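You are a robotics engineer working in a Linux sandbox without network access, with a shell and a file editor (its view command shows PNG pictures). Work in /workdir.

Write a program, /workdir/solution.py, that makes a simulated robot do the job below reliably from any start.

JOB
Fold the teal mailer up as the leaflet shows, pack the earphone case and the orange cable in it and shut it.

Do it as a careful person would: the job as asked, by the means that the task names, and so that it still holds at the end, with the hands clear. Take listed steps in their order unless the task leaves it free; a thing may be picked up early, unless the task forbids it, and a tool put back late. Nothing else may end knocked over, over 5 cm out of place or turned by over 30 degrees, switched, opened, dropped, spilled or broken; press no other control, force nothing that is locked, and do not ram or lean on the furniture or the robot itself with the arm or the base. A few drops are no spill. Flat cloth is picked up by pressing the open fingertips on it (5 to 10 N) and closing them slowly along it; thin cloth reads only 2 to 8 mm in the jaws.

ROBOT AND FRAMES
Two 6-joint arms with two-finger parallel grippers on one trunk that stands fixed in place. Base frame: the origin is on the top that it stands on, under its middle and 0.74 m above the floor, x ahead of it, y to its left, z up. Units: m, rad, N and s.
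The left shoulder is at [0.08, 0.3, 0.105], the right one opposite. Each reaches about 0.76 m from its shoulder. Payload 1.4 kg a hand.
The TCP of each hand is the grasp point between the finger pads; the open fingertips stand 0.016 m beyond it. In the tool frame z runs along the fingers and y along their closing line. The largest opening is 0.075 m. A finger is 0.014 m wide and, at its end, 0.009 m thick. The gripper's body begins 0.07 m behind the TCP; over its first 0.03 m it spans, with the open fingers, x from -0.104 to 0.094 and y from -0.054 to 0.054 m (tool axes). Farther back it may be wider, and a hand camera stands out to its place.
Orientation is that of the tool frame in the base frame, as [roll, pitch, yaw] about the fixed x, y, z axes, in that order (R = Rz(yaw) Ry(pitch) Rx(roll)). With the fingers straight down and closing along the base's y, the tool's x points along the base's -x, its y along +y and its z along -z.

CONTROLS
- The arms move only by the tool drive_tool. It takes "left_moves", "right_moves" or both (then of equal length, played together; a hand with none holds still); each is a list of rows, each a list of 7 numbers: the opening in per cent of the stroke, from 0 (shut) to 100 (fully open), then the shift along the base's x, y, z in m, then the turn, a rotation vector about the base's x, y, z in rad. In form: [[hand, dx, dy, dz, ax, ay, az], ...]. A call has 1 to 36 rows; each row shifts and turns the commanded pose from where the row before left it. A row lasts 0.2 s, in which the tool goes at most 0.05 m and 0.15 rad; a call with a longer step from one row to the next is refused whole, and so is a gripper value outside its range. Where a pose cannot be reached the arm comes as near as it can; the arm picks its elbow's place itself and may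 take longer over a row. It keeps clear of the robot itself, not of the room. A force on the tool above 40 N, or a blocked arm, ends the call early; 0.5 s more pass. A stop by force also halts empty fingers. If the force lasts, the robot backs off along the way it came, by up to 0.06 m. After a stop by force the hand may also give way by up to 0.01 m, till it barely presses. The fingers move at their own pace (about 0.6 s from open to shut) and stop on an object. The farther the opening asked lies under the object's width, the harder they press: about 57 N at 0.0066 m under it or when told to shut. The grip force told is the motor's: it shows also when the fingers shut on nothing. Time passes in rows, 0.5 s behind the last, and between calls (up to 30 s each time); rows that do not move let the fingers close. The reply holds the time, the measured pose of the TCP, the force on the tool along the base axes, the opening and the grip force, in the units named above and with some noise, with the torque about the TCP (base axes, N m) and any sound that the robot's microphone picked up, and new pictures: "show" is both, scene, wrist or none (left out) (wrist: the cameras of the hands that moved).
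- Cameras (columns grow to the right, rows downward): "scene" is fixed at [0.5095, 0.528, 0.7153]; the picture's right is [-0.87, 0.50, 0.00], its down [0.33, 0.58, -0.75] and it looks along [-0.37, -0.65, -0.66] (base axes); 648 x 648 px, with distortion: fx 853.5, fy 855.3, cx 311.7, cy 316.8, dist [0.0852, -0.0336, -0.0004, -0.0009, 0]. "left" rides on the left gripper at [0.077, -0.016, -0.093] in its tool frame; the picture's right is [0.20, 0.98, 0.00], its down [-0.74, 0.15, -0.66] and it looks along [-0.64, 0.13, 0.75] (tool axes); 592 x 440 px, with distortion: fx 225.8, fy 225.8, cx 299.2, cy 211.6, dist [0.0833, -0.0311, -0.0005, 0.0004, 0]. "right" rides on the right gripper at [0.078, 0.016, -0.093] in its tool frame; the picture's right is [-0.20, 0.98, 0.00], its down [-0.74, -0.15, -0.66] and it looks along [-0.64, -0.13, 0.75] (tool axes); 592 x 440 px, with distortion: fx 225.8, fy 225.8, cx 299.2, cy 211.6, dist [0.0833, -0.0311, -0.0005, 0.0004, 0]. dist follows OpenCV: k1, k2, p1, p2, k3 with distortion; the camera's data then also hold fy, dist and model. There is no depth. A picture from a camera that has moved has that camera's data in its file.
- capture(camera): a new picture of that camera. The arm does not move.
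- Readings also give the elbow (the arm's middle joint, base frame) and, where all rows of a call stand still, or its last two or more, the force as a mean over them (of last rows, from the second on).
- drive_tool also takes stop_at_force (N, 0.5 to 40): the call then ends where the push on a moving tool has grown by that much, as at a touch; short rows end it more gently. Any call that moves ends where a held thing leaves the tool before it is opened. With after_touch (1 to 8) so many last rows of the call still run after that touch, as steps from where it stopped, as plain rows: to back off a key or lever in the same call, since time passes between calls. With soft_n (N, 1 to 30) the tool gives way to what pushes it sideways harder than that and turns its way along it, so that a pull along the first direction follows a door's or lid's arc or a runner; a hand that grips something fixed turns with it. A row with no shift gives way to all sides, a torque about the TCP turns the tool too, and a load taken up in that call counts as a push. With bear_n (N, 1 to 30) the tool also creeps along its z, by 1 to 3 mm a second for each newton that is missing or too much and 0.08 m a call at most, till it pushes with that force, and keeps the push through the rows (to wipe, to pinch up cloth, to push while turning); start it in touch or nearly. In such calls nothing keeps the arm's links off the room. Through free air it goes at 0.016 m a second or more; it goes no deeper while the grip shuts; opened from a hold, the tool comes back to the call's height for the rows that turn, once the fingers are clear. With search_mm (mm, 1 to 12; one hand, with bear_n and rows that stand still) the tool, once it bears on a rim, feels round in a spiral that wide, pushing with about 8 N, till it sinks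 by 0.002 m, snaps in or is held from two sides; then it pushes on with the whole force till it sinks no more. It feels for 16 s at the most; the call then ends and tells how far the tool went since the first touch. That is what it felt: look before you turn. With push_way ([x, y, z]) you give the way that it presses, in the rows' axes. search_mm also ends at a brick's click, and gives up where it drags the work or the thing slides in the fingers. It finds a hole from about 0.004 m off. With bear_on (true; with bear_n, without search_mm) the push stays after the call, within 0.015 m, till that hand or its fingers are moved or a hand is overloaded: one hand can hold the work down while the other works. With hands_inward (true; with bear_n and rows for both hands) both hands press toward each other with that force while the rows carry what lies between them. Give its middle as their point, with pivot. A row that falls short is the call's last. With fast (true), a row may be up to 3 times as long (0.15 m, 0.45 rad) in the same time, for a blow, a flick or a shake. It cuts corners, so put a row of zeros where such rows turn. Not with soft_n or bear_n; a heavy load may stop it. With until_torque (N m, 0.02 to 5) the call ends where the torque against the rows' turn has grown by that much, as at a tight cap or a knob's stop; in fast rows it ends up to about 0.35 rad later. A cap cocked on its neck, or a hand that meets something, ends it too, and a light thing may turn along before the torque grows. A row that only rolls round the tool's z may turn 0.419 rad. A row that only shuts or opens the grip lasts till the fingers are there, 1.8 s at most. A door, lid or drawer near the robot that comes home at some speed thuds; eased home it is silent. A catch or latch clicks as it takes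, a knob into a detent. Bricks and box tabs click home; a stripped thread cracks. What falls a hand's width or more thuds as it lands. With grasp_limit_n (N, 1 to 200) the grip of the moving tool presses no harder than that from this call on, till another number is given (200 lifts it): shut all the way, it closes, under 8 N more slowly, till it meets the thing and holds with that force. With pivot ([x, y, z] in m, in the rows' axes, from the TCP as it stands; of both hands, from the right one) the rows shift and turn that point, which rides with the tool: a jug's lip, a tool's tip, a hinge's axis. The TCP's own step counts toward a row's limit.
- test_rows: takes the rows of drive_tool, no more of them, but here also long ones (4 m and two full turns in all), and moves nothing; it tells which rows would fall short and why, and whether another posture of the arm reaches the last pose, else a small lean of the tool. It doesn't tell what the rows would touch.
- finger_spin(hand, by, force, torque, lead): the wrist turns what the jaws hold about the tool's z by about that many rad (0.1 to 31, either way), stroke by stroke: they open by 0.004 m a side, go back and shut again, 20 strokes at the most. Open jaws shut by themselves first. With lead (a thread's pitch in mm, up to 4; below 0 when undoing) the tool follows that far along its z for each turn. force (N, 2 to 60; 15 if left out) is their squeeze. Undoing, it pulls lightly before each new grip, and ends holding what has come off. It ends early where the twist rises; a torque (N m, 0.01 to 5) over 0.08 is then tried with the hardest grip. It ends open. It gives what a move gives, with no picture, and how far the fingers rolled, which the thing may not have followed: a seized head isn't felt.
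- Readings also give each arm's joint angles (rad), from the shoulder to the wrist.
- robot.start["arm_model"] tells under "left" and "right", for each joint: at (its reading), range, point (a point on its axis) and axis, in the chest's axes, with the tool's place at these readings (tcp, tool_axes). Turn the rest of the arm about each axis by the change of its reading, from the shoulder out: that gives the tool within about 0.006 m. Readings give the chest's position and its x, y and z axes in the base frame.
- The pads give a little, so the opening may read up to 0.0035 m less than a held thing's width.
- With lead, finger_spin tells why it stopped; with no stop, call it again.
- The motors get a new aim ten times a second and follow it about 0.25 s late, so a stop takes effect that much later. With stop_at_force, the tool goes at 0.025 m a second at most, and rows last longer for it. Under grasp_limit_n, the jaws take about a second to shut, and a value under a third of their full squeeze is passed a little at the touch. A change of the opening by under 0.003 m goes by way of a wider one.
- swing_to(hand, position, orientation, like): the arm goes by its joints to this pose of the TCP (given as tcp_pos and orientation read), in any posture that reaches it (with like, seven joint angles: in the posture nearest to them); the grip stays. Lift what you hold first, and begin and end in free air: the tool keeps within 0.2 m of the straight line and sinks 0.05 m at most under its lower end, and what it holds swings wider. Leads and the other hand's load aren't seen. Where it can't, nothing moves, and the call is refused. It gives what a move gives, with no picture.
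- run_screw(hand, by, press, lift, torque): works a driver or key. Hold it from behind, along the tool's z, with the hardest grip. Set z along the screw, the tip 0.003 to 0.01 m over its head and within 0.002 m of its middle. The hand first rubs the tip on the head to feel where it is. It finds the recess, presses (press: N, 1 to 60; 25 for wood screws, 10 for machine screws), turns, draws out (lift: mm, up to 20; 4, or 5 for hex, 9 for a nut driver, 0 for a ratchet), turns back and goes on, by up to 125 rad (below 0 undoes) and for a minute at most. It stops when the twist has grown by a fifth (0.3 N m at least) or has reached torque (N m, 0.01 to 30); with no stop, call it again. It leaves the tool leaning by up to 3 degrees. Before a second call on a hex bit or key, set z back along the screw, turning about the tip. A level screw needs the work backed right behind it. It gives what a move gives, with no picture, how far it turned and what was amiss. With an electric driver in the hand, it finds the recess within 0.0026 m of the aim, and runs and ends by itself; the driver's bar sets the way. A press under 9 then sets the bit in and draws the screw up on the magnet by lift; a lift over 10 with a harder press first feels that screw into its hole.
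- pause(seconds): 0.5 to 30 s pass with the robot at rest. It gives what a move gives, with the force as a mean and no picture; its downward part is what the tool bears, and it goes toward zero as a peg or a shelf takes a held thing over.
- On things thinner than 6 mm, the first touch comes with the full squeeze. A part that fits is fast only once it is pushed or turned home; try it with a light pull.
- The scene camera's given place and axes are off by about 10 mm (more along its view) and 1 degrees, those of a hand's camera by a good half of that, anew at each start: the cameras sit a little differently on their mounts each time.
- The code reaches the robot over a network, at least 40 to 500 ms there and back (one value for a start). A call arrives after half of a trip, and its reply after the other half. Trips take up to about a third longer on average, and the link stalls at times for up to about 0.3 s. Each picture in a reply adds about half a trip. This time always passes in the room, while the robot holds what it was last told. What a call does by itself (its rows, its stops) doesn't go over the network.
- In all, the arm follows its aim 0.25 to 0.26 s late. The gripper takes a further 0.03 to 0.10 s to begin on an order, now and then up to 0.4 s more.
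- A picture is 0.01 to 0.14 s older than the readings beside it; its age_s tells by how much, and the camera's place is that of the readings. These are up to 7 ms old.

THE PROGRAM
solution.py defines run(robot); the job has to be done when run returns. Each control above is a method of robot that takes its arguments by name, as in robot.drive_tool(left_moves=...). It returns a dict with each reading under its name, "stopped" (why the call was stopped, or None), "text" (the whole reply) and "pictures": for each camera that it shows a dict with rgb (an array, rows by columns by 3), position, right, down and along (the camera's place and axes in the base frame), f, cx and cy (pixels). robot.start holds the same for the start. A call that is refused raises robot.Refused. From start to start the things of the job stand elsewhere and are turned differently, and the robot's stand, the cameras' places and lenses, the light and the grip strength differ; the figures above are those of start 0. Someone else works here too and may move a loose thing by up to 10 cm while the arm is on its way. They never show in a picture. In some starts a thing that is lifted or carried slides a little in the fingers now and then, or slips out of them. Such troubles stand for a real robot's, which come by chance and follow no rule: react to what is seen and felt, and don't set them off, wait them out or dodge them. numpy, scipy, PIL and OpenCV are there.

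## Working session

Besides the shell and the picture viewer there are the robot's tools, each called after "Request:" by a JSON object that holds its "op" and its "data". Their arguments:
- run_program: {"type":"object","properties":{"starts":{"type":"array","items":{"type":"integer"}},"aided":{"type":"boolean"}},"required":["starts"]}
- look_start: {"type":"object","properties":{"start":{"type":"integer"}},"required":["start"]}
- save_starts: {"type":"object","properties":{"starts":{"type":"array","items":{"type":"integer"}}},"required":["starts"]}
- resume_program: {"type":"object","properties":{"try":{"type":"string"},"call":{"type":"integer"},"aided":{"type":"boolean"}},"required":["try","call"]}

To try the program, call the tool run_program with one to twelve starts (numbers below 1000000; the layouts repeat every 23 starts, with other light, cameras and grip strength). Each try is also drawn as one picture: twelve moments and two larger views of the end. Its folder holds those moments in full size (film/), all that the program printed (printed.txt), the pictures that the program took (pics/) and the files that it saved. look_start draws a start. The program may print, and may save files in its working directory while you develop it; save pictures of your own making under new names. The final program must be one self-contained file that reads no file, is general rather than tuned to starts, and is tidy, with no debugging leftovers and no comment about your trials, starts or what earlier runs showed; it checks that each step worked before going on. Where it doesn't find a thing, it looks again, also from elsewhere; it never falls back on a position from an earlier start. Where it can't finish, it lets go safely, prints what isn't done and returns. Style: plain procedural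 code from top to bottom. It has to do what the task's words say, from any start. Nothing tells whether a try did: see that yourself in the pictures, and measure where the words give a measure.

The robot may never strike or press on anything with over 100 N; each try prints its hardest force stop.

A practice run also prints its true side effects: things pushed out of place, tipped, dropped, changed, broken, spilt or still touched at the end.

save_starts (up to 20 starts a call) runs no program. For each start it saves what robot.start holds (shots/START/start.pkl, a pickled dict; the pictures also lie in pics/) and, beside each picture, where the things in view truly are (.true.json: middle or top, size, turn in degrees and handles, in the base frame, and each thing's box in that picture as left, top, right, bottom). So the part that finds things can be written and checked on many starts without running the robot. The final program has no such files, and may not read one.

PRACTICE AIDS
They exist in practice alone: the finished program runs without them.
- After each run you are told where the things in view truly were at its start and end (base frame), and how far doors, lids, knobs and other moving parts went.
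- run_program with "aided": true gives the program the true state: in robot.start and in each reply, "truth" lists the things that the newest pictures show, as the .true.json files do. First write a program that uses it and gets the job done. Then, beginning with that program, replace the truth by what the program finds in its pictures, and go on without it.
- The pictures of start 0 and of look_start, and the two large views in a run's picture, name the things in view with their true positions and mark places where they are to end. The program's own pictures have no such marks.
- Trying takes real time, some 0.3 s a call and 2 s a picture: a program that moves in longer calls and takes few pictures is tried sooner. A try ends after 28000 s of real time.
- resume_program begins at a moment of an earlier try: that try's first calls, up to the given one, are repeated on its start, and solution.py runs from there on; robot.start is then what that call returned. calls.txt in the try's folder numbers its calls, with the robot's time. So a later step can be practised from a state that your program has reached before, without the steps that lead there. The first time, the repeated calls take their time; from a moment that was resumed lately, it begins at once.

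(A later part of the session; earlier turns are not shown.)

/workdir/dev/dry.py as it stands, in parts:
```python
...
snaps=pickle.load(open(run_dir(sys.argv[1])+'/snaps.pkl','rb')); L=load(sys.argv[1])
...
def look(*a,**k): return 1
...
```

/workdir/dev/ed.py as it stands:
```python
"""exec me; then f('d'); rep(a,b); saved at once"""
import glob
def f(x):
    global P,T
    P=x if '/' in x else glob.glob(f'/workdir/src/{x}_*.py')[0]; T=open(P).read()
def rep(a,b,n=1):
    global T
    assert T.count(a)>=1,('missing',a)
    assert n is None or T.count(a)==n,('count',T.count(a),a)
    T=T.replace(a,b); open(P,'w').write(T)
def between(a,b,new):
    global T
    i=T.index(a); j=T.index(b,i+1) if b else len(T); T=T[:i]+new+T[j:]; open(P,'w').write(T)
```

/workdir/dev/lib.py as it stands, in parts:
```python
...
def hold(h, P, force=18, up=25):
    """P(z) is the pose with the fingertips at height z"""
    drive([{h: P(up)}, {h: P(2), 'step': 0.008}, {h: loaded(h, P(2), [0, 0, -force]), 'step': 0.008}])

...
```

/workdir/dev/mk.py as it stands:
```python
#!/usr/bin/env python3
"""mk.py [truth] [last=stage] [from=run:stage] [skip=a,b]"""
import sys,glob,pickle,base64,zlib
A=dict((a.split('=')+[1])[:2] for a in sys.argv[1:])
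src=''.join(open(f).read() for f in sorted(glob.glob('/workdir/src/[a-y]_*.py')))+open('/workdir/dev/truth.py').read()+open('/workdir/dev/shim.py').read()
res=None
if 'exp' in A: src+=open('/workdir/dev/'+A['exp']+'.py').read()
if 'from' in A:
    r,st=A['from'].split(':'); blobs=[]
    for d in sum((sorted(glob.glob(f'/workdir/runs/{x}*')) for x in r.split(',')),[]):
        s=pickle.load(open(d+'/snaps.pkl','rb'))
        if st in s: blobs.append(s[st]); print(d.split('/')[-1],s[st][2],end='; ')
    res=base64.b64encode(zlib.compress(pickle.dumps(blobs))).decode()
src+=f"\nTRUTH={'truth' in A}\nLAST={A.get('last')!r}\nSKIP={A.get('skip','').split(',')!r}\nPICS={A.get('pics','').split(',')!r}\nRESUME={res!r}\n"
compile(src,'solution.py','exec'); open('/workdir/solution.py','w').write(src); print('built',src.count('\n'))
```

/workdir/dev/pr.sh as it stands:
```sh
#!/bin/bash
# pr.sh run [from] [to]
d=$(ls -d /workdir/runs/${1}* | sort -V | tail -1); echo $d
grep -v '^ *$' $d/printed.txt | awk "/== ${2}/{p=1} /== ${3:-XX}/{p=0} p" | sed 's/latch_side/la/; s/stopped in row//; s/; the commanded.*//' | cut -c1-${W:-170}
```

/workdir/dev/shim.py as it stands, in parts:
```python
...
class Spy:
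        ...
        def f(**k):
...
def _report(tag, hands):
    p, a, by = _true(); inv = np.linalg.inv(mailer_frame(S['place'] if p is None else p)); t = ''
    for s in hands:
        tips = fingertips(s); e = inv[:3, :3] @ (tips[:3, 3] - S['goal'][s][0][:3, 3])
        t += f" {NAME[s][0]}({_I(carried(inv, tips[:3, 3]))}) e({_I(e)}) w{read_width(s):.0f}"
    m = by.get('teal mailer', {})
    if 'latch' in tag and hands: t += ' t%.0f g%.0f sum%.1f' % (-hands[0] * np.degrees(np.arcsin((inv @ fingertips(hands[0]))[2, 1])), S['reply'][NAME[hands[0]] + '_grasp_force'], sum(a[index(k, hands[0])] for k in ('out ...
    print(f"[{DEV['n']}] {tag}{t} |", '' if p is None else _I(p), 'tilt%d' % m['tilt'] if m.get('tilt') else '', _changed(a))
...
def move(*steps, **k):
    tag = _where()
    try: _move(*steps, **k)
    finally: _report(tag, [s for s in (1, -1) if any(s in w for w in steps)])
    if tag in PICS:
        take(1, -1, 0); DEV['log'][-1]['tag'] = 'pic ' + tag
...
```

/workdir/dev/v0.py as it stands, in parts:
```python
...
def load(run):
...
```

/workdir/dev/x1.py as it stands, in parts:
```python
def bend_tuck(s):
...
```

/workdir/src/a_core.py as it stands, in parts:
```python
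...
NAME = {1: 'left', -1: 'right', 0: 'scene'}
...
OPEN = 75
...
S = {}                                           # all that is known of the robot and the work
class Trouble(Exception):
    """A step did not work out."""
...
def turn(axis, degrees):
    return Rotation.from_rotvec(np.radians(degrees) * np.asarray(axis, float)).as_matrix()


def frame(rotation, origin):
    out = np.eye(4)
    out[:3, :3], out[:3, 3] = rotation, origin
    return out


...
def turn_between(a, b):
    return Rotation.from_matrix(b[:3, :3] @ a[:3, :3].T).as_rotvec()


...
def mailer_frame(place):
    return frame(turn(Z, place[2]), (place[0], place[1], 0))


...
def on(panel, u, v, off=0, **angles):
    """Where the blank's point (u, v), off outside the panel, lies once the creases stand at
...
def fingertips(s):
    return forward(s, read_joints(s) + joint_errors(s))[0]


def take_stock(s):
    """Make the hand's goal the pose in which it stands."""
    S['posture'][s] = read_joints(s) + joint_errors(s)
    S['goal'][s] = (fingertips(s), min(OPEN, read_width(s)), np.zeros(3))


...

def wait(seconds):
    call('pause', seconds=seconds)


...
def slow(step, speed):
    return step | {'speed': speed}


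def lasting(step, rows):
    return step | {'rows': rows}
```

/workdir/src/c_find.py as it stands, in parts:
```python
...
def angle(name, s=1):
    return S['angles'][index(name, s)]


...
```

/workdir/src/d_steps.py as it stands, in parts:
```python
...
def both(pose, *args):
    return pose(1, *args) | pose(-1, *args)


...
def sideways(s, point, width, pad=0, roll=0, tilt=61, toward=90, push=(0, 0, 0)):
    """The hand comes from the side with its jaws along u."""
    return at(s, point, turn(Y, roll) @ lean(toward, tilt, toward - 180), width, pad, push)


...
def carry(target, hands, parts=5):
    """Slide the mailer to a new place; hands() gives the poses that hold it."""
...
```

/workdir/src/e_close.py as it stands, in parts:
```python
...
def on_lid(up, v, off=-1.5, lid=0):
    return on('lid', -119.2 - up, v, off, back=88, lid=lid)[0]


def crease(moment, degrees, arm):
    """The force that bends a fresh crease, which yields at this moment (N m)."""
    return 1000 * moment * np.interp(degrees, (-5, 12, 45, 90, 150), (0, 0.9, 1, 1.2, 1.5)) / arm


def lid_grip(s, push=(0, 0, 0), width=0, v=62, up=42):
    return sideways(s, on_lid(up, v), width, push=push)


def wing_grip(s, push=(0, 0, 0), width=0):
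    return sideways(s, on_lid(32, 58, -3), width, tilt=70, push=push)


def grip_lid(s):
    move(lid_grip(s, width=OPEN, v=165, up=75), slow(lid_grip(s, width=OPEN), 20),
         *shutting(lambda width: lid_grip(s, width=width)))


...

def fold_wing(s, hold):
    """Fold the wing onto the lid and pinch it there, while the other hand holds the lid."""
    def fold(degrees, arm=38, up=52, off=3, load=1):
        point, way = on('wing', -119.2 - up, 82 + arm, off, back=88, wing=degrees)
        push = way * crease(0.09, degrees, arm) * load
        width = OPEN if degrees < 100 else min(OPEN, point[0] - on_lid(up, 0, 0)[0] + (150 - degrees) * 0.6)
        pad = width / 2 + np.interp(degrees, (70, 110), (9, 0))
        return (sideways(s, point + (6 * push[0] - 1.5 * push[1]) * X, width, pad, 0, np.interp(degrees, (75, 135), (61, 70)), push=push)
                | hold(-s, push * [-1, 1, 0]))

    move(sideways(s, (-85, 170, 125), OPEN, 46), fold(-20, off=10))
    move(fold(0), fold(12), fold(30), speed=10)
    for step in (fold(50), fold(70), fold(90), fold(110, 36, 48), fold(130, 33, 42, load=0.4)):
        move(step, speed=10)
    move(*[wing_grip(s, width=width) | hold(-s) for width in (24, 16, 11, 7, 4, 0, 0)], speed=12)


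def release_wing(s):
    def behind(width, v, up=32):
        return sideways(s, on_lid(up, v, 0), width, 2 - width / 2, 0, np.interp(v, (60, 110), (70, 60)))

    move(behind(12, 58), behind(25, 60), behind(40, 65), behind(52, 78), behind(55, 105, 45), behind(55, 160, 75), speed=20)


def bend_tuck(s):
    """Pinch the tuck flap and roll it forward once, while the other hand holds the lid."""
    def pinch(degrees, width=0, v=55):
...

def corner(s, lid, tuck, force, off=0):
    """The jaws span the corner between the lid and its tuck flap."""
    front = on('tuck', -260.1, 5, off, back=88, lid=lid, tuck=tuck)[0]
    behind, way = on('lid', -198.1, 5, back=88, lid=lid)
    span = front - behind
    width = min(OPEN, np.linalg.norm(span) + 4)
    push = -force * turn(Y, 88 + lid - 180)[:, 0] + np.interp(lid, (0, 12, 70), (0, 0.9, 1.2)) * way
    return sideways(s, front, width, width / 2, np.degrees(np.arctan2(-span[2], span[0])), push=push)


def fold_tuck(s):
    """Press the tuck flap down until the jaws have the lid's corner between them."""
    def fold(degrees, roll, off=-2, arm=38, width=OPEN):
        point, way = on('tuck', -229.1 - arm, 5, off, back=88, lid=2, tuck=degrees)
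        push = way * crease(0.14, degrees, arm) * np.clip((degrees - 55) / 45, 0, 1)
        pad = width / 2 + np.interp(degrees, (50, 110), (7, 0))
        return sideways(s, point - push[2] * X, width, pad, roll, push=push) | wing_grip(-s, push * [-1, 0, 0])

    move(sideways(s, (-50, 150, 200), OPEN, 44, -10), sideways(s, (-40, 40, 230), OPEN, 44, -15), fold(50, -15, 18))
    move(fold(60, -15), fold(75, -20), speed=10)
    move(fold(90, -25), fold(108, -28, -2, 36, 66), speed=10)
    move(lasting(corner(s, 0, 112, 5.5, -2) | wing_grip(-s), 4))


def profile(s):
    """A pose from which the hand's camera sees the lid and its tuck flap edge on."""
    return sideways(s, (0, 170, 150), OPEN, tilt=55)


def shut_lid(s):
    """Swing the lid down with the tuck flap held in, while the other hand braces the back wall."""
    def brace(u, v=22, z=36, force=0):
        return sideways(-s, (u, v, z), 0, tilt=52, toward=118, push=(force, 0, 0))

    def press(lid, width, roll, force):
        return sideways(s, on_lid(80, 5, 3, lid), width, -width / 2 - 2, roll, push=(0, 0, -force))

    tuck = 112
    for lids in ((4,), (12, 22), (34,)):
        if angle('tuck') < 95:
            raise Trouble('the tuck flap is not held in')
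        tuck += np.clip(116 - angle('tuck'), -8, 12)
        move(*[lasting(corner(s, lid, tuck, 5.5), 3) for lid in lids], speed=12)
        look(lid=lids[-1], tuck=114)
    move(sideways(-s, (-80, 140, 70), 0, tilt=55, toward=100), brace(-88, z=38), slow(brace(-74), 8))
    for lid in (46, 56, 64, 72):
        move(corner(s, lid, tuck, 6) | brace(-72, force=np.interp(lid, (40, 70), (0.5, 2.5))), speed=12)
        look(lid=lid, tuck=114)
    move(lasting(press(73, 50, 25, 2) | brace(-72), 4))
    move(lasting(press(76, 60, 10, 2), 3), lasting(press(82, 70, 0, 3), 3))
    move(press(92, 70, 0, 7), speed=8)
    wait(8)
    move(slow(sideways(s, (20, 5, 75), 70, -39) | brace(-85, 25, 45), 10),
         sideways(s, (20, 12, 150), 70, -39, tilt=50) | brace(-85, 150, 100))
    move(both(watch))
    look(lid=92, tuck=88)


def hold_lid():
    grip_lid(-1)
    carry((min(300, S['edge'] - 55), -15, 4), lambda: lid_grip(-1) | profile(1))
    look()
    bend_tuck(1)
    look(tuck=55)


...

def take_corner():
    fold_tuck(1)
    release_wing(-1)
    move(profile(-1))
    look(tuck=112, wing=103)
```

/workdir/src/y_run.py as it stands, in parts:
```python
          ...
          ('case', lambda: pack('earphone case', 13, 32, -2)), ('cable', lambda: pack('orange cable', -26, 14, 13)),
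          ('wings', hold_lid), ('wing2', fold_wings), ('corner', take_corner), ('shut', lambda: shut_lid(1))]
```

View /tmp/a.png

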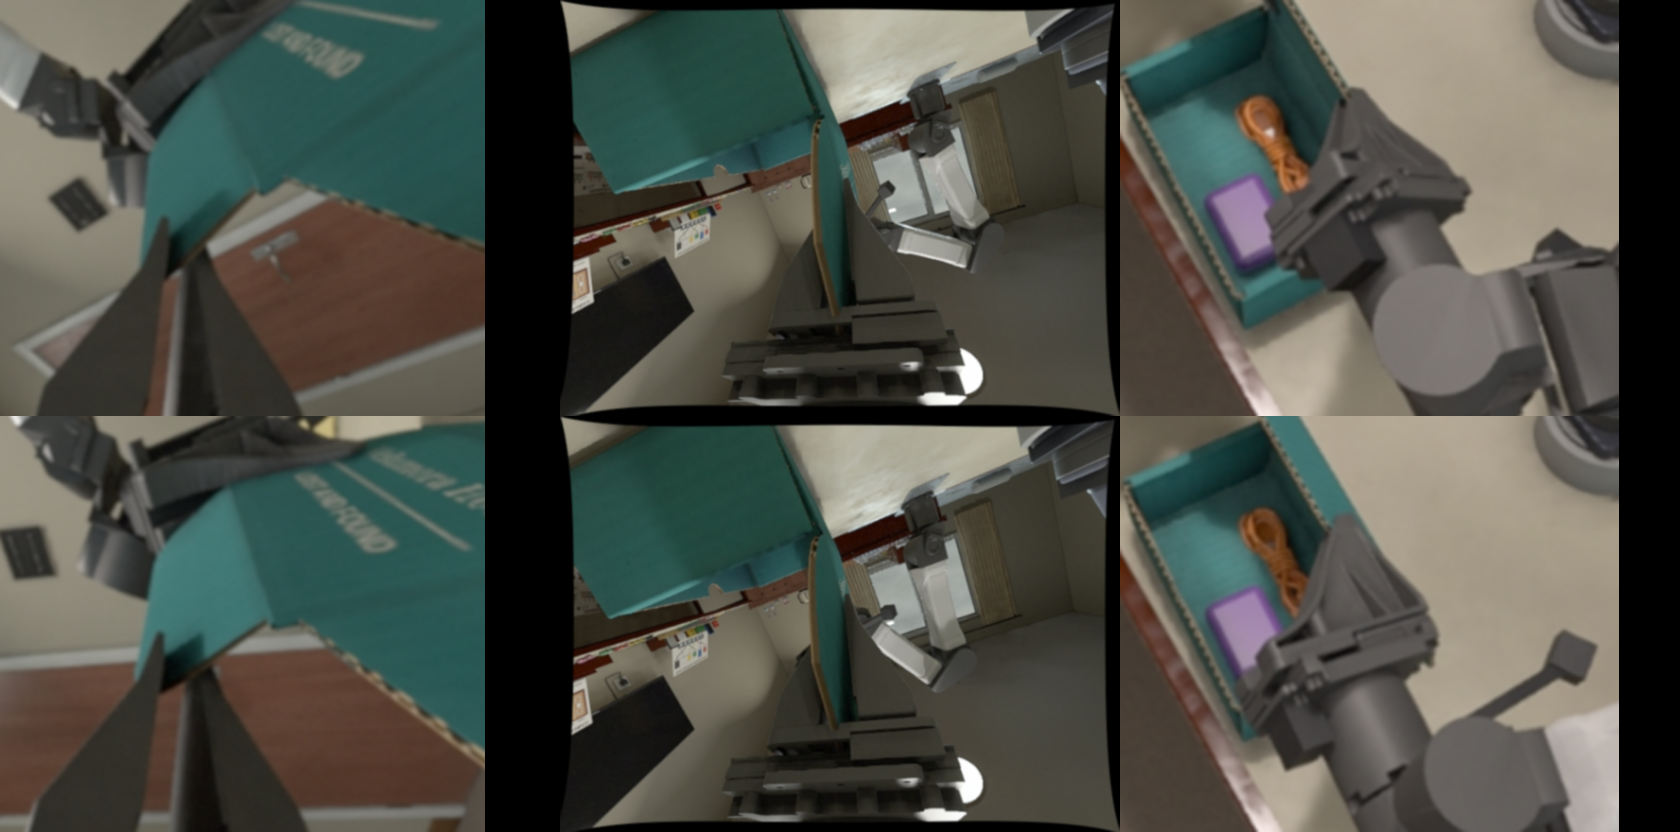

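```bash
cd /workdir; cat > /tmp/e.py <<'E'
exec(open('/workdir/dev/ed.py').read())
f('a')
rep('''def wait(seconds):''','''def insist(*steps):
    """Take the steps one by one, asking each time for what the soft joints have given way."""
    lags = {s: np.zeros(6) for s in (1, -1)}
    for step in steps:
        move({s: (frame(Rotation.from_rotvec(lags[s][3:]).as_matrix() @ pose[:3, :3], pose[:3, 3] + lags[s][:3]), *rest)
              for s, (pose, *rest) in step.items()}, speed=10)
        for s, (pose, _, _) in step.items():
            miss = np.r_[pose[:3, 3] - fingertips(s)[:3, 3], turn_between(fingertips(s), pose)]
            lags[s] = np.clip(lags[s] + 0.7 * miss, *np.outer([-1, 1], [25, 25, 25, 0.2, 0.2, 0.2]))


def wait(seconds):''')
f('e')
rep("on_lid(32, 58, -3), width, tilt=70","on_lid(44, 58, -3), width, tilt=70")
between('def fold_wing(','def corner(','''def fold_wing(s, hold):
    """Fold the wing onto the lid and pinch it there, while the other hand holds the lid."""
    def fold(degrees, arm=38, up=54, off=3, load=1):
        point, way = on('wing', -119.2 - up, 82 + arm, off, back=88, wing=degrees)
        push = way * crease(0.09, degrees, arm) * load
        point = point + (6 * push[0] - 1.5 * push[1]) * X
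        thick = np.interp(degrees, (70, 110), (9, 0))
        width = np.clip(point[0] - thick - on_lid(up, 0, 0)[0] + min(22, (150 - degrees) * 0.6), 0, OPEN)
        return (sideways(s, point, width, width / 2 + thick, 0, np.interp(degrees, (75, 135), (61, 70)), push=push)
                | hold(-s, push * [-1, 1, 0]))

    move(sideways(s, (-85, 170, 130), 0, 9), fold(-20, off=10))
    move(fold(0), fold(12), fold(30), speed=10)
    for step in (fold(50), fold(70), fold(90), fold(110, 36, 52), fold(130, 33, 49, load=0.4)):
        move(step, speed=10)
    move(*[wing_grip(s, width=width) | hold(-s) for width in (24, 16, 11, 7, 4, 0, 0)], speed=12)


def release_wing(s):
    def behind(width, v, up=42):
        return sideways(s, on_lid(up, v, 0), width, 2 - width / 2, 0, np.interp(v, (60, 110), (70, 60)))

    move(behind(12, 58), behind(25, 61), behind(40, 67), behind(52, 80), behind(55, 105, 48), behind(55, 160, 75), speed=20)


''')
between('def fold_tuck(','def profile(','''def fold_tuck(s):
    """Push the tuck flap over until the jaws have the lid's corner between them."""
    def fold(degrees, arm=40):
        point, way = on('tuck', -229.1 - arm, 5, np.interp(degrees, (0, 90), (1, 5)), back=88, lid=2, tuck=degrees)
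        push = way * crease(0.15, degrees, arm)
        roll, thick = np.interp(degrees, (30, 108), (-10, -28)), np.interp(degrees, (40, 100), (9, 0))
        width = np.clip((point[0] - thick + 78) / np.cos(np.radians(roll)), 0, OPEN)
        return sideways(s, point + push[0] * X, width, width / 2 + thick, roll, push=push) | holding(-s, push * [-1, 0, 0])

    take_stock(-s)
    move(sideways(s, (-82, 160, 200), 0, 9, -10), sideways(s, (-82, 5, 213), 0, 9, -10))
    insist(*[fold(degrees) for degrees in (0, 10, 20, 30, 40, 50, 60, 70, 80, 90)], fold(100, 37), fold(108, 35),
           lasting(corner(s, 2, 112, 5, 4) | holding(-s), 4)) if False else None
    insist(*[fold(degrees) for degrees in (0, 10, 20, 30, 40, 50, 60, 70, 80, 90)], fold(100, 37), fold(108, 35),
           corner(s, 2, 112, 5, 4) | holding(-s))
    move(lasting(corner(s, 2, 112, 5.5), 3))


''')
rep('''    insist(*[fold(degrees) for degrees in (0, 10, 20, 30, 40, 50, 60, 70, 80, 90)], fold(100, 37), fold(108, 35),
           lasting(corner(s, 2, 112, 5, 4) | holding(-s), 4)) if False else None
''','')
rep('''    carry((min(300, S['edge'] - 55), -15, 4), lambda: lid_grip(-1) | profile(1))
    look()
    bend_tuck(1)
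    look(tuck=55)
''','''    carry((min(305, S['edge'] - 50), 0, 0), lambda: lid_grip(-1) | profile(1))
    look()
''')
rep('''def grip_lid(s):''','''def holding(s, push=(0, 0, 0)):
    """A step in which the shut hand stays where it is and pushes."""
    return {s: (S['goal'][s][0], 0, mailer_frame(S['place'])[:3, :3] @ push)}


def grip_lid(s):''')
f('/workdir/dev/shim.py')
rep("        t += f\" {NAME[s][0]}(","        if tag.startswith('insist'): e = inv[:3, :3] @ (tips[:3, 3] - sys._getframe(2).f_locals['step'][s][0][:3, 3])\n        t += f\" {NAME[s][0]}(")
E
python3 /tmp/e.py; python3 dev/dry.py 080 wings 2>&1 | tail -12; dev/mk.py truth from=080:wings
```

```text
== wings 0
== wing2 8
== corner 37
== shut 59
Traceback (most recent call last):
  File "/workdir/dev/dry.py", line 28, in <module>
    print('==',name,round(S['robot'].t)); stage()
                                          ~~~~~^^
  File "<string>", line 1206, in <lambda>
  File "<string>", line 1160, in shut_lid
Trouble: the tuck flap is not held in
080_start3 291; built 1326
```

Request:
{"op": "resume_program", "data": {"try": "080_start3", "call": 291, "aided": true}}

```text
start 3: the program ran to its end; ended at 648 s after 96 calls; force stops 0; side effects: parcel on the floor; picture: runs/083_start3/film.png
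truly, at the start (base frame, m): teal mailer middle [0.227, -0.077, 0.002], turned 86.0 degrees; earphone case middle [0.152, 0.198, 0.01], turned 94.0 degrees; teal mailer inside top [0.223, -0.077, 0.003], turned 86.0 degrees; orange cable middle [0.21, -0.423, 0.009], turned -168.0 degrees; yellow cloth middle [0.181, -0.615, 0.006]; teal mailer right inner wall middle [0.241, 0.116, 0.002], turned to 0.0 degrees (shut 90.0, open 0.0); teal mailer left inner wall middle [0.213, -0.271, 0.002], turned to 0.0 degrees (shut 90.0, open 0.0); teal mailer right wall top middle [0.239, 0.082, 0.002], turned to 0.0 degrees (shut 90.0, open 0.0); teal mailer right front ear middle [0.322, 0.031, 0.002], turned to -0.0 degrees (shut 90.0, open 0.0); blue towel middle [-0.093, -0.617, 0.01]; teal mailer left wall top middle [0.215, -0.237, 0.002], turned to 0.0 degrees (shut 90.0, open 0.0); teal mailer right outer wall middle [0.236, 0.047, 0.002], turned to -0.0 degrees (shut 90.0, open 0.0); teal mailer left outer wall middle [0.218, -0.202, 0.002], turned to -0.0 degrees (shut 90.0, open 0.0); teal mailer left back ear middle [0.132, -0.186, 0.002], turned to 0.0 degrees (shut 90.0, open 0.0); teal mailer left front ear middle [0.305, -0.198, 0.002], turned to -0.0 degrees (shut 90.0, open 0.0); teal mailer right back ear middle [0.149, 0.044, 0.002], turned to 0.0 degrees (shut 90.0, open 0.0)
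truly, at the end (base frame, m): teal mailer middle [0.436, 0.058, -0.738], turned 104.0 degrees; earphone case middle [0.469, 0.052, -0.727], turned 102.0 degrees; teal mailer inside top [0.432, 0.057, -0.737], turned 104.0 degrees; orange cable middle [0.45, -0.002, -0.728], turned 4.0 degrees
truly, parts that move: teal mailer right inner wall turns from 90 (shut) to 0 (open) degrees: 0 at the start, 0 to 93.9 on the way, 93.9 at the end; teal mailer left inner wall turns from 90 (shut) to 0 (open) degrees: 0 at the start, 0 to 92.4 on the way, 92.4 at the end; teal mailer right wall top turns from 90 (shut) to 0 (open) degrees: 0 at the start, 0 to 85.4 on the way, 85.4 at the end; teal mailer right front ear turns from 90 (shut) to 0 (open) degrees: -0 at the start, -0 to 89.5 on the way, 89.5 at the end; teal mailer left wall top turns from 90 (shut) to 0 (open) degrees: 0 at the start, 0 to 87 on the way, 86.9 at the end; teal mailer right outer wall turns from 90 (shut) to 0 (open) degrees: -0 at the start, -0 to 89.5 on the way, 89.5 at the end; teal mailer left outer wall turns from 90 (shut) to 0 (open) degrees: -0 at the start, -0 to 89.5 on the way, 89.5 at the end; teal mailer left back ear turns from 90 (shut) to 0 (open) degrees: 0 at the start, 0 to 89.5 on the way, 89.5 at the end
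```

```bash
cd /workdir; dev/pr.sh 083 wings | sed 's/Cl=.*EFr=[0-9]* //; s/Il=.*Ir=9[0-9] //; s/Ol=90 Or=90//'
```

```text
/workdir/runs/083_start3
== wings 291
[292] grip_lid:1 r(-62,-58,107) e(0,3,0) w2 | 309,7,-3  B=84 F=87 Ir=92 L=5 
[293] carry:6 l(2,169,151) e(1,2,1) w75 r(-62,-61,106) e(-1,4,-1) w2 | 305,3,0  
[297] LOOK hold_lid:3 305,3,0 B=84 F=87 L=5 
== wing2 297
[298] fold_wing:11 l(-91,116,121) e(3,2,4) w0 r(-62,-60,106) e(-1,2,0) w2 | 306,3,0  EBl=90
[299] fold_wing:12 l(-77,119,120) e(-3,0,1) w43 r(-63,-58,108) e(2,2,1) w2 | 312,-1,-2  Wl=22
[300] fold_wing:14 l(-71,113,121) e(-2,1,2) w52 r(-64,-58,107) e(2,2,0) w2 | 313,-1,-2  Wl=42
[301] fold_wing:14 l(-65,103,122) e(1,2,3) w58 r(-63,-58,107) e(3,3,1) w2 | 313,-1,-2  Wl=60
[302] fold_wing:14 l(-61,88,122) e(1,1,3) w61 r(-63,-58,107) e(3,3,1) w2 | 312,1,-1  Wl=83
[303] fold_wing:14 l(-62,75,122) e(0,0,5) w56 r(-63,-58,107) e(4,3,1) w2 | 312,2,0  Il=94 Wl=109
[304] fold_wing:14 l(-57,65,119) e(2,1,5) w37 r(-61,-60,107) e(3,2,1) w2 | 309,3,0  Wl=126
[305] fold_wing:15 l(-62,60,110) e(3,1,2) w4 r(-62,-60,107) e(2,1,0) w2 | 310,1,-1  Wl=172
[306] release_lid:1 r(-60,-161,135) e(-2,2,-4) w39 | 308,-1,-2  EFl=90
[307] fold_wing:11 l(-61,61,110) e(3,1,2) w4 r(-93,-111,117) e(0,2,0) w0 | 308,-1,-2  
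[308] fold_wing:12 l(-61,60,111) e(6,2,2) w4 r(-75,-115,116) e(-4,2,-2) w43 | 313,3,0  Wr=31
[309] fold_wing:14 l(-62,60,110) e(6,2,2) w4 r(-72,-108,117) e(-5,2,-2) w52 | 314,3,0  Wr=50
[310] fold_wing:14 l(-61,60,111) e(7,1,3) w4 r(-67,-97,118) e(-2,2,-1) w57 | 314,3,0  Wr=73
[311] fold_wing:14 l(-63,60,111) e(7,2,3) w4 r(-66,-84,119) e(-4,2,-1) w61 | 315,2,-1  Wr=94
[312] fold_wing:14 l(-61,60,111) e(8,2,3) w4 r(-68,-71,118) e(-5,3,1) w57 | 314,2,-1  Wr=122
[313] fold_wing:14 l(-62,59,110) e(6,2,2) w4 r(-57,-63,114) e(-1,1,0) w37 | 311,-1,-4  L=4 Wr=135
[314] fold_wing:15 l(-62,61,111) e(5,1,3) w4 r(-61,-56,109) e(6,1,1) w5 | 313,2,0  Wr=172
[315] release_wing:4 l(-42,161,139) e(-1,1,0) w55 | 311,4,1  Wl=104
[316] fold_wings:5 l(-2,169,150) e(1,0,0) w75 | 311,4,1  
[320] LOOK fold_wings:6 311,4,1 B=85 F=87 L=4  Wl=104 Wr=172
== corner 320
[321] fold_tuck:10 l(-92,5,211) e(-1,0,-1) w0 | 311,4,1  
[322] insist:4 l(-78,5,211) e(-4,0,-1) w8 r(-62,-56,109) e(0,1,0) w5 | 312,4,1  T=6
[323] insist:4 l(-71,6,211) e(-2,1,0) w15 r(-61,-56,109) e(0,1,0) w5 | 312,3,0  L=6 T=9
[324] insist:4 l(-72,6,210) e(-6,0,0) w21 r(-60,-56,109) e(0,0,0) w5 | 313,1,-1  
[325] insist:4 l(-73,5,210) e(-7,-2,3) w27 r(-60,-57,109) e(2,-1,0) w5 | 315,-1,-2  
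[326] insist:4 l(-69,6,206) e(-5,-2,4) w33 r(-60,-55,110) e(3,-1,1) w5 | 316,-2,-2  T=18
[327] insist:4 l(-68,5,201) e(-6,-3,5) w40 r(-59,-56,109) e(5,-2,0) w5 | 317,-2,-2  T=23
[328] insist:4 l(-64,6,194) e(-5,-3,4) w47 r(-59,-55,109) e(5,-1,0) w6 | 317,-3,-2  T=29
[329] insist:4 l(-62,5,189) e(-4,-4,6) w53 r(-58,-55,109) e(6,-2,0) w5 | 317,-3,-2  B=86 T=38
[330] insist:4 l(-42,4,166) e(14,2,-9) w59 r(-65,-57,109) e(2,3,0) w5 | 317,7,1 tilt3 F=89 L=3 T=94
[331] insist:4 l(-45,7,153) e(8,6,-14) w64 r(-69,-57,108) e(-1,4,-1) w5 | 314,11,4 tilt4 F=91 L=-0
[332] insist:4 l(-49,6,154) e(5,5,-6) w65 r(-69,-58,107) e(-1,2,-1) w5 | 314,12,5 tilt6 F=93 L=2 T=91
[333] insist:4 l(-53,5,155) e(5,3,0) w65 r(-71,-59,107) e(1,1,-2) w5 | 316,13,6 tilt7 
[334] insist:4 l(-57,8,156) e(0,3,2) w64 r(-75,-56,109) e(6,-1,0) w6 | 322,12,9 tilt6 L=-4
[335] fold_tuck:13 l(-60,8,154) e(-1,4,2) w62 | 323,13,9 tilt8 F=95 L=-2 T=96
[336] release_wing:4 r(-91,-168,137) e(-1,2,-2) w56 | 361,16,2 tilt30 L=3 T=115 Wr=110
[337] take_corner:3 r(-54,-177,149) e(-1,4,-1) w75 | 361,16,2 tilt30 F=117
[341] LOOK take_corner:4 361,16,2 B=86 F=117 L=4  T=115 Wl=103 Wr=110
== shut 341
[342] shut_lid:13 l(-90,9,133) e(-15,5,-18) w53 | 393,16,0 tilt26 F=87
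[346] LOOK shut_lid:14 394,16,0 B=86 F=87 L=2  T=115 Wl=103 Wr=110
[347] shut_lid:13 l(-58,9,141) e(-7,5,-2) w53 | 428,17,0 tilt10 
[351] LOOK shut_lid:14 428,17,0 B=86 F=87 L=2  T=115 Wl=103 Wr=110
[352] shut_lid:13 l(-20,9,138) e(-16,4,6) w53 | 430,17,1 tilt8 L=-1
[356] LOOK shut_lid:14 430,17,1 B=86 F=87  T=115 Wl=103 Wr=110
[357] shut_lid:15 r(-78,-22,34) e(-4,0,-2) w0 | 430,17,1 tilt11 L=-5
[358] shut_lid:17 l(-1,6,131) e(-11,2,13) w53 r(-69,-20,40) e(4,2,4) w0 | 431,18,2 tilt15 L=2
[362] LOOK shut_lid:18 431,18,2 B=86 F=87 L=2  T=115 Wl=103 Wr=110
[363] shut_lid:17 l(13,5,123) e(-6,2,17) w52 r(-65,-21,40) e(8,0,4) w0 | 432,19,3 tilt18 L=8
[367] LOOK shut_lid:18 432,19,3 B=86 F=87 L=8  T=115 Wl=103 Wr=110
[368] shut_lid:17 l(20,5,118) e(-4,1,23) w52 r(-61,-21,43) e(12,1,7) w0 | 433,20,4 tilt19 L=13
[372] LOOK shut_lid:18 433,20,4 B=86 F=67 L=13  T=115 Wl=103 Wr=110
[373] shut_lid:17 l(21,5,109) e(-4,1,26) w52 r(-60,-21,44) e(15,1,8) w0 | 435,21,5 tilt14 L=27
[377] LOOK shut_lid:18 435,21,5 B=86 F=87 L=27  T=115 Wl=103 Wr=110
[378] shut_lid:19 l(37,-10,84) e(7,3,1) w53 r(-80,-40,38) e(2,3,2) w0 | 444,41,4 tilt32 L=-4 Wr=108
   HEARD thud
[379] shut_lid:20 l(48,-28,63) e(-4,8,-20) w70 | 433,54,13  
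[380] shut_lid:21 l(43,-17,30) e(-10,19,-39) w70 | 433,54,13  
[382] shut_lid:23 l(54,-29,152) e(-1,0,2) w70 r(-111,-169,92) e(-1,0,-8) w0 | 433,54,13  
[383] shut_lid:25 l(39,127,125) e(1,-1,0) w75 r(-8,-197,125) e(0,2,0) w75 | 433,54,13  
[387] LOOK shut_lid:26 433,54,13 B=86 F=87 L=27  T=115 Wl=103 Wr=110
```

```bash
cd /workdir; cat > /tmp/e.py <<'E'
exec(open('/workdir/dev/ed.py').read())
f('a')
rep("def insist(*steps):","def insist(*steps, until=lambda: False):")
rep("""[25, 25, 25, 0.2, 0.2, 0.2]))
""","""[25, 25, 25, 0.2, 0.2, 0.2]))
        if until():
            break
""")
f('e')
between('def corner(','def profile(','''def break_tuck(s):
    """Push the tuck flap over once, while the other hand holds the lid."""
    def fold(degrees):
        point, way = on('tuck', -269, 5, np.interp(degrees, (0, 90), (1, 6)), back=88, lid=2, tuck=degrees)
        push = way * crease(0.22, degrees, 40)
        return sideways(s, point + push[0] * X, 0, 9, -10, push=push) | holding(-s, push * [-1, 0, 0])

    take_stock(-s)
    rest = holding(-s)
    move(sideways(s, (-82, 160, 200), 0, 9, -10), sideways(s, (-82, 5, 213), 0, 9, -10))
    insist(*map(fold, range(0, 101, 10)), until=lambda: fingertips(s)[2, 3] < 183)
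    move(sideways(s, (-45, 10, 205), 0, 9, -10) | rest, sideways(s, (-50, 30, 235), 0, 9, -10), speed=12)
    move(sideways(s, (-40, 170, 200), OPEN), profile(s))
    look(tuck=48)


def corner(s, lid, tuck, push, slack=0):
    """The front pad's edge lies on the tuck flap and the rear pad's, but for the slack, on the lid."""
    front = on('tuck', -263, 5, back=88, lid=lid, tuck=tuck)[0]
    behind, inward = on('lid', -195, 5, back=88, lid=lid)
    across, _, up = turn(Y, lid - 36).T
    width = min(OPEN, (front - behind) @ inward / (across @ inward) + slack)
    return sideways(s, front + 6 * up, width, width / 2, lid - 36, push=push)


def take_corner(s):
    """Press the tuck flap down until the jaws have the lid's corner between them."""
    def fold(degrees, slack=18):
        return corner(s, 2, degrees, -Z * np.interp(degrees, (45, 100), (0, 7)), slack)

    move(sideways(s, (-40, 170, 200), 60, 30, -20), sideways(s, (-48, 30, 235), 60, 30, -34), fold(25))
    insist(*map(fold, (45, 60, 72, 84, 95, 103)), lasting(fold(107, 7), 2), lasting(fold(113, 0), 3))
    move(lasting(corner(s, 2, 114, -8 * Z), 3))
    release_wing(-s)
    move(profile(-s))
    look(tuck=112, wing=103)


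''')
between('def shut_lid(','def hold_lid(','''def shut_lid(s):
    """Swing the lid down with the tuck flap held in, bearing down on it so that the box stays put."""
    def swing(lid):
        forward, _, outward = turn(Y, lid - 2).T
        push = np.interp(lid, (2, 14), (0, 3)) * forward - np.interp(lid, (20, 45, 70), (9, 4.5, 3)) * outward
        return lasting(corner(s, lid, tuck, push), 2)

    def press(lid, width, roll, force):
        return sideways(s, on_lid(78, 5, 4, lid), width, -width / 2 - 2, roll, push=(0, 0, -force))

    tuck = 114
    for lids in ((8, 14), (22, 30), (40, 50), (57,), (64,), (72,)):
        if angle('tuck') < 95:
            raise Trouble('the tuck flap is not held in')
        tuck += np.clip(116 - angle('tuck'), -6, 10)
        move(*map(swing, lids), speed=12)
        look(lid=lids[-1], tuck=114)
    move(lasting(press(73, 50, 25, 4), 4))
    move(lasting(press(76, 60, 10, 4), 3), lasting(press(82, 70, 0, 5), 3))
    move(press(92, 70, 0, 9), speed=8)
    wait(8)
    move(slow(sideways(s, (20, 5, 75), 70, -39), 10), sideways(s, (20, 12, 150), 70, -39, tilt=50))
    move(both(watch))
    look(lid=92, tuck=88)


''')
between('def take_corner():',None,'')
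f('y')
rep("('corner', take_corner)","('break', lambda: break_tuck(1)), ('corner', lambda: take_corner(1))")
E
python3 /tmp/e.py; python3 dev/dry.py 083 wing2 2>&1 | tail -12; python3 - <<'E'
import pickle
p='/workdir/runs/083_start3/snaps.pkl'; s=pickle.load(open(p,'rb')); s['break']=('break',)+s['corner'][1:]; pickle.dump(s,open(p,'wb'))
E
dev/mk.py truth from=083:break
```

```text
== wing2 0
== break 29
== corner 47
Traceback (most recent call last):
  File "/workdir/dev/dry.py", line 28, in <module>
    print('==',name,round(S['robot'].t)); stage()
                                          ~~~~~^^
  File "<string>", line 1212, in <lambda>
  File "<string>", line 1151, in take_corner
  File "<string>", line 282, in insist
TypeError: cannot unpack non-iterable int object
083_start3 320; built 1332
```

Request:
{"op": "resume_program", "data": {"try": "083_start3", "call": 320, "aided": true}}

```text
start 3: the program ran to its end; ended at 607 s after 23 calls; force stops 0; side effects: parcel lid is still touched; parcel flap is still touched; parcel left dust is still touched; picture: runs/084_start3/film.png
truly, at the start (base frame, m): teal mailer middle [0.227, -0.077, 0.002], turned 86.0 degrees; earphone case middle [0.152, 0.198, 0.01], turned 94.0 degrees; teal mailer inside top [0.223, -0.077, 0.003], turned 86.0 degrees; orange cable middle [0.21, -0.423, 0.009], turned -168.0 degrees; yellow cloth middle [0.181, -0.615, 0.006]; teal mailer right inner wall middle [0.241, 0.116, 0.002], turned to 0.0 degrees (shut 90.0, open 0.0); teal mailer left inner wall middle [0.213, -0.271, 0.002], turned to 0.0 degrees (shut 90.0, open 0.0); teal mailer right wall top middle [0.239, 0.082, 0.002], turned to 0.0 degrees (shut 90.0, open 0.0); teal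 mailer right front ear middle [0.322, 0.031, 0.002], turned to -0.0 degrees (shut 90.0, open 0.0); blue towel middle [-0.093, -0.617, 0.01]; teal mailer left wall top middle [0.215, -0.237, 0.002], turned to 0.0 degrees (shut 90.0, open 0.0); teal mailer right outer wall middle [0.236, 0.047, 0.002], turned to -0.0 degrees (shut 90.0, open 0.0); teal mailer left outer wall middle [0.218, -0.202, 0.002], turned to -0.0 degrees (shut 90.0, open 0.0); teal mailer left back ear middle [0.132, -0.186, 0.002], turned to 0.0 degrees (shut 90.0, open 0.0); teal mailer left front ear middle [0.305, -0.198, 0.002], turned to -0.0 degrees (shut 90.0, open 0.0); teal mailer right back ear middle [0.149, 0.044, 0.002], turned to 0.0 degrees (shut 90.0, open 0.0)
truly, at the end (base frame, m): teal mailer middle [0.318, 0.007, 0.002], turned 92.0 degrees; earphone case middle [0.341, 0.036, 0.013], turned 90.0 degrees; teal mailer inside top [0.314, 0.007, 0.003], turned 92.0 degrees; orange cable middle [0.296, -0.001, 0.012], turned -89.0 degrees; teal mailer left lid wing middle [0.26, -0.054, 0.12], turned to 172.0 degrees (shut 90.0, open 0.0); teal mailer tuck flap middle [0.281, 0.005, 0.17], turned to 99.3 degrees (shut 90.0, open 0.0); teal mailer lid middle [0.254, 0.005, 0.119], turned to 4.0 degrees (shut 90.0, open 0.0); teal mailer right lid wing middle [0.274, 0.082, 0.12], turned to 103.4 degrees (shut 90.0, open 0.0); teal mailer left wall top middle [0.321, -0.083, 0.065], turned to 87.0 degrees (shut 90.0, open 0.0); teal mailer left back ear middle [0.287, -0.085, 0.034], turned to 89.5 degrees (shut 90.0, open 0.0); teal mailer left inner wall middle [0.321, -0.08, 0.034], turned to 92.4 degrees (shut 90.0, open 0.0); teal mailer left outer wall middle [0.321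, -0.087, 0.033], turned to 89.5 degrees (shut 90.0, open 0.0); teal mailer back wall middle [0.258, 0.005, 0.033], turned to 84.9 degrees (shut 90.0, open 0.0); teal mailer left front ear middle [0.354, -0.082, 0.033], turned to 89.5 degrees (shut 90.0, open 0.0); teal mailer right wall top middle [0.315, 0.097, 0.065], turned to 85.4 degrees (shut 90.0, open 0.0); teal mailer right back ear middle [0.28, 0.096, 0.034], turned to 89.5 degrees (shut 90.0, open 0.0)
truly, parts that move: teal mailer right inner wall turns from 90 (shut) to 0 (open) degrees: 0 at the start, 0 to 93.9 on the way, 93.9 at the end; teal mailer left inner wall turns from 90 (shut) to 0 (open) degrees: 0 at the start, 0 to 92.4 on the way, 92.4 at the end; teal mailer right wall top turns from 90 (shut) to 0 (open) degrees: 0 at the start, 0 to 85.4 on the way, 85.4 at the end; teal mailer right front ear turns from 90 (shut) to 0 (open) degrees: -0 at the start, -0 to 89.5 on the way, 89.5 at the end; teal mailer left wall top turns from 90 (shut) to 0 (open) degrees: 0 at the start, 0 to 87 on the way, 87 at the end; teal mailer right outer wall turns from 90 (shut) to 0 (open) degrees: -0 at the start, -0 to 89.5 on the way, 89.5 at the end; teal mailer left outer wall turns from 90 (shut) to 0 (open) degrees: -0 at the start, -0 to 89.5 on the way, 89.5 at the end; teal mailer left back ear turns from 90 (shut) to 0 (open) degrees: 0 at the start, 0 to 89.5 on the way, 89.5 at the end
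```

```bash
cd /workdir; cat > dev/pl.sh <<'E'
#!/bin/bash
/workdir/dev/pr.sh "$@" | sed -E 's/ (C[lr]|E[BF][lr]|I[lr]|O[lr])=[0-9]+//g'
E
chmod +x dev/pl.sh; dev/pl.sh 084 break
```

```text
/workdir/runs/084_start3
== break 320
[321] break_tuck:9 l(-93,5,211) e(-2,0,0) w0 | 311,4,1  B=85 F=87 L=4 Wl=104 Wr=172
[322] insist:4 l(-69,4,213) e(-1,0,0) w0 r(-62,-56,109) e(-1,2,0) w5 | 311,5,1  T=7
[323] insist:4 l(-60,5,210) e(0,0,-2) w0 r(-60,-57,108) e(-2,0,-1) w5 | 311,2,-1  L=7 T=10
[324] insist:4 l(-60,5,211) e(-6,-1,0) w0 r(-61,-56,109) e(-1,0,0) w5 | 312,1,-1  
[325] insist:4 l(-54,7,209) e(-6,-1,0) w0 r(-60,-55,109) e(-1,0,1) w5 | 312,0,-1  T=17
[326] insist:4 l(-50,7,208) e(-7,-1,2) w0 r(-60,-55,109) e(0,0,0) w5 | 312,0,-1  T=22
[327] insist:4 l(-47,6,205) e(-8,-1,3) w0 r(-60,-56,108) e(1,-1,-1) w5 | 313,0,-1  T=28
[328] insist:4 l(-41,6,202) e(-6,-1,4) w0 r(-60,-56,109) e(2,-1,0) w5 | 313,1,0  T=35
[329] insist:4 l(-25,9,187) e(9,1,-5) w0 r(-62,-56,108) e(3,-1,0) w5 | 315,2,1  L=4 T=80
[330] insist:4 l(-19,12,176) e(14,7,-10) w0 r(-65,-56,108) e(2,0,-1) w5 | 316,4,2 tilt2 T=97
[331] break_tuck:11 l(-62,29,231) e(0,0,-2) w0 r(-61,-57,109) e(3,1,0) w5 | 314,5,1  T=49
[332] break_tuck:12 l(-2,170,153) e(1,2,3) w75 | 314,6,1  L=3
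[336] LOOK break_tuck:13 314,6,1 B=85 F=87 L=3 T=49 Wl=103 Wr=172
== corner 336
[337] take_corner:5 l(-63,7,203) e(1,2,3) w36 | 314,6,1  
[338] insist:4 l(-59,6,194) e(0,1,4) w48 | 314,6,1  
[339] insist:4 l(-60,5,179) e(-4,0,-3) w54 | 314,6,1  T=66
[340] insist:4 l(-57,6,170) e(-2,1,-4) w58 | 314,6,1  T=80
[341] insist:4 l(-55,7,160) e(-1,2,-7) w60 | 314,6,1  T=95
[342] insist:4 l(-54,8,158) e(-1,2,-3) w60 | 314,5,1  T=98
[343] insist:4 l(-54,6,155) e(-1,0,-1) w60 | 314,5,1  
FAILED ), lasting(fold(113, 0), 3))
    ~~~~~~^^^^^^^^^^^^^^^^^^^^^^^^^^^^^^^^^^^^^^^^^^^^^^^^^^^^^^^^^^^^^^^^^^^^^^^^^^^^^^^^^^^^^^^^^^^
  File "solution.py", line 282, in insist
    for s, (pose, *rest) in step.items()}, speed=10)
           ^^^^^^^^^^^^^
TypeError: cannot unpack non-iterable int object
```

```bash
cd /workdir; cat > /tmp/e.py <<'E'
exec(open('/workdir/dev/ed.py').read())
f('e')
rep("lasting(fold(107, 7), 2), lasting(fold(113, 0), 3))","fold(107, 8), fold(111, 3), fold(114, 0))")
rep("< 183","< 192")
rep("(45, 100), (0, 7)","(45, 100), (0, 5)")
rep("-8 * Z","-7 * Z")
E
python3 /tmp/e.py; python3 dev/dry.py 083 wing2 2>&1 | tail -3; dev/mk.py truth from=083:break
```

```text
  File "<string>", line 1212, in <lambda>
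  File "<string>", line 1176, in shut_lid
Trouble: the tuck flap is not held in
083_start3 320; built 1332
```

Request:
{"op": "resume_program", "data": {"try": "083_start3", "call": 320, "aided": true}}

```text
start 3: the program ran to its end; ended at 631 s after 54 calls; force stops 0; side effects: parcel front is still touched; parcel flap is still touched; picture: runs/085_start3/film.png
truly, at the start (base frame, m): teal mailer middle [0.227, -0.077, 0.002], turned 86.0 degrees; earphone case middle [0.152, 0.198, 0.01], turned 94.0 degrees; teal mailer inside top [0.223, -0.077, 0.003], turned 86.0 degrees; orange cable middle [0.21, -0.423, 0.009], turned -168.0 degrees; yellow cloth middle [0.181, -0.615, 0.006]; teal mailer right inner wall middle [0.241, 0.116, 0.002], turned to 0.0 degrees (shut 90.0, open 0.0); teal mailer left inner wall middle [0.213, -0.271, 0.002], turned to 0.0 degrees (shut 90.0, open 0.0); teal mailer right wall top middle [0.239, 0.082, 0.002], turned to 0.0 degrees (shut 90.0, open 0.0); teal mailer right front ear middle [0.322, 0.031, 0.002], turned to -0.0 degrees (shut 90.0, open 0.0); blue towel middle [-0.093, -0.617, 0.01]; teal mailer left wall top middle [0.215, -0.237, 0.002], turned to 0.0 degrees (shut 90.0, open 0.0); teal mailer right outer wall middle [0.236, 0.047, 0.002], turned to -0.0 degrees (shut 90.0, open 0.0); teal mailer left outer wall middle [0.218, -0.202, 0.002], turned to -0.0 degrees (shut 90.0, open 0.0); teal mailer left back ear middle [0.132, -0.186, 0.002], turned to 0.0 degrees (shut 90.0, open 0.0); teal mailer left front ear middle [0.305, -0.198, 0.002], turned to -0.0 degrees (shut 90.0, open 0.0); teal mailer right back ear middle [0.149, 0.044, 0.002], turned to 0.0 degrees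 (shut 90.0, open 0.0)
truly, at the end (base frame, m): teal mailer middle [0.235, 0.027, 0.002], turned 103.0 degrees; teal mailer tuck flap middle [0.286, 0.039, 0.053], turned to 94.3 degrees (shut 90.0, open 0.0); teal mailer lid middle [0.231, 0.026, 0.073], turned to 82.5 degrees (shut 90.0, open 0.0); teal mailer front wall middle [0.292, 0.04, 0.033], turned to 86.7 degrees (shut 90.0, open 0.0); teal mailer right lid wing middle [0.218, 0.102, 0.051], turned to 103.0 degrees (shut 90.0, open 0.0); teal mailer right wall top middle [0.214, 0.115, 0.065], turned to 85.3 degrees (shut 90.0, open 0.0); teal mailer right inner wall middle [0.215, 0.111, 0.034], turned to 94.0 degrees (shut 90.0, open 0.0); teal mailer right outer wall middle [0.214, 0.118, 0.033], turned to 89.6 degrees (shut 90.0, open 0.0); teal mailer left lid wing middle [0.253, -0.048, 0.051], turned to 103.2 degrees (shut 90.0, open 0.0); teal mailer back wall middle [0.179, 0.014, 0.033], turned to 88.7 degrees (shut 90.0, open 0.0); teal mailer left wall top middle [0.256, -0.061, 0.065], turned to 86.7 degrees (shut 90.0, open 0.0); teal mailer left inner wall middle [0.255, -0.057, 0.034], turned to 92.6 degrees (shut 90.0, open 0.0); teal mailer left outer wall middle [0.256, -0.064, 0.033], turned to 89.5 degrees (shut 90.0, open 0.0)
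truly, parts that move: teal mailer right inner wall turns from 90 (shut) to 0 (open) degrees: 0 at the start, 0 to 94 on the way, 94 at the end; teal mailer left inner wall turns from 90 (shut) to 0 (open) degrees: 0 at the start, 0 to 92.6 on the way, 92.6 at the end; teal mailer right wall top turns from 90 (shut) to 0 (open) degrees: 0 at the start, 0 to 85.4 on the way, 85.3 at the end; teal mailer right front ear turns from 90 (shut) to 0 (open) degrees: -0 at the start, -0 to 89.5 on the way, 89.5 at the end; teal mailer left wall top turns from 90 (shut) to 0 (open) degrees: 0 at the start, 0 to 87 on the way, 86.7 at the end; teal mailer right outer wall turns from 90 (shut) to 0 (open) degrees: -0 at the start, -0 to 89.6 on the way, 89.6 at the end; teal mailer left outer wall turns from 90 (shut) to 0 (open) degrees: -0 at the start, -0 to 89.5 on the way, 89.5 at the end; teal mailer left back ear turns from 90 (shut) to 0 (open) degrees: 0 at the start, 0 to 89.5 on the way, 89.5 at the end
```

```bash
cd /workdir; dev/pl.sh 085 break | tail -n +9
```

```text
[327] insist:4 l(-45,6,206) e(-7,-1,3) w0 r(-59,-57,108) e(1,-1,0) w5 | 312,1,-1  T=28
[328] insist:4 l(-42,6,203) e(-7,-2,5) w0 r(-61,-56,108) e(1,-1,0) w5 | 313,1,0  T=34
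[329] insist:4 l(-32,5,187) e(2,-1,-5) w0 r(-60,-57,109) e(3,-1,0) w5 | 314,2,0  T=74
[330] break_tuck:11 l(-61,30,233) e(1,0,-1) w0 r(-62,-56,109) e(2,1,0) w5 | 314,4,1  L=3 T=46
[331] break_tuck:12 l(-2,171,152) e(1,2,2) w75 | 314,5,1 
[335] LOOK break_tuck:13 314,5,1 B=85 F=87 L=3 T=46 Wl=104 Wr=172
== corner 335
[336] take_corner:5 l(-65,7,205) e(-1,2,4) w36 | 314,5,1  
[337] insist:4 l(-60,6,194) e(-1,1,4) w48 | 314,5,1  
[338] insist:4 l(-59,4,183) e(-3,-1,1) w54 | 314,5,1  T=60
[339] insist:4 l(-55,5,174) e(0,0,-1) w58 | 314,5,1  T=75
[340] insist:4 l(-54,6,167) e(0,1,0) w60 | 314,5,1  T=83
[341] insist:4 l(-54,5,159) e(-1,0,-2) w60 | 314,5,1  T=95
[342] insist:4 l(-53,5,157) e(1,0,1) w60 | 314,5,1  T=98
[343] insist:4 l(-48,5,159) e(1,0,3) w50 | 313,5,1  
[344] insist:4 l(-47,6,159) e(0,0,3) w45 | 313,4,1  T=101
   STOP  1 (left hand): the held thing left the tool
[346] insist:4 l(-48,3,159) e(1,-4,3) w40 | 316,2,0  T=99
[347] take_corner:7 l(-49,4,159) e(0,-4,3) w40 | 316,2,0  
[348] release_wing:4 r(-50,-162,138) e(-5,0,-1) w55 | 316,8,3  L=8 T=115 Wr=107
[349] take_corner:9 r(-10,-173,152) e(-2,0,2) w75 | 316,9,3  
[353] LOOK take_corner:10 316,9,3 B=85 F=87 L=8 T=115 Wl=103 Wr=107
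== shut 353
[354] shut_lid:15 l(-23,5,141) e(6,0,-9) w40 | 316,9,3  L=23
[358] LOOK shut_lid:16 316,9,3 B=85 F=87 L=23 T=115 Wl=103 Wr=107
   STOP  3 (left hand): the held thing left the tool
[360] shut_lid:15 l(17,7,107) e(1,10,-31) w40 | 294,14,7  B=89 L=57 Wr=103
[364] LOOK shut_lid:16 288,15,7 B=89 F=87 L=60 T=114 Wl=103 Wr=103
[365] shut_lid:15 l(35,6,79) e(-11,15,-37) w40 | 256,22,11  L=80 T=96
[369] LOOK shut_lid:16 256,22,11 B=89 F=87 L=80 T=96 Wl=103 Wr=103
[370] shut_lid:15 l(39,7,77) e(-2,11,-29) w36 | 231,25,12  L=82 T=94
[374] LOOK shut_lid:16 231,25,12 B=89 F=87 L=82 T=94 Wl=103 Wr=103
FAILED lid(1))]
                                                                                                                                       ~~~~~~~~^^^
  File "solution.py", line 1176, in shut_lid
    raise Trouble('the tuck flap is not held in')
<run_path>.Trouble: the tuck flap is not held in
```

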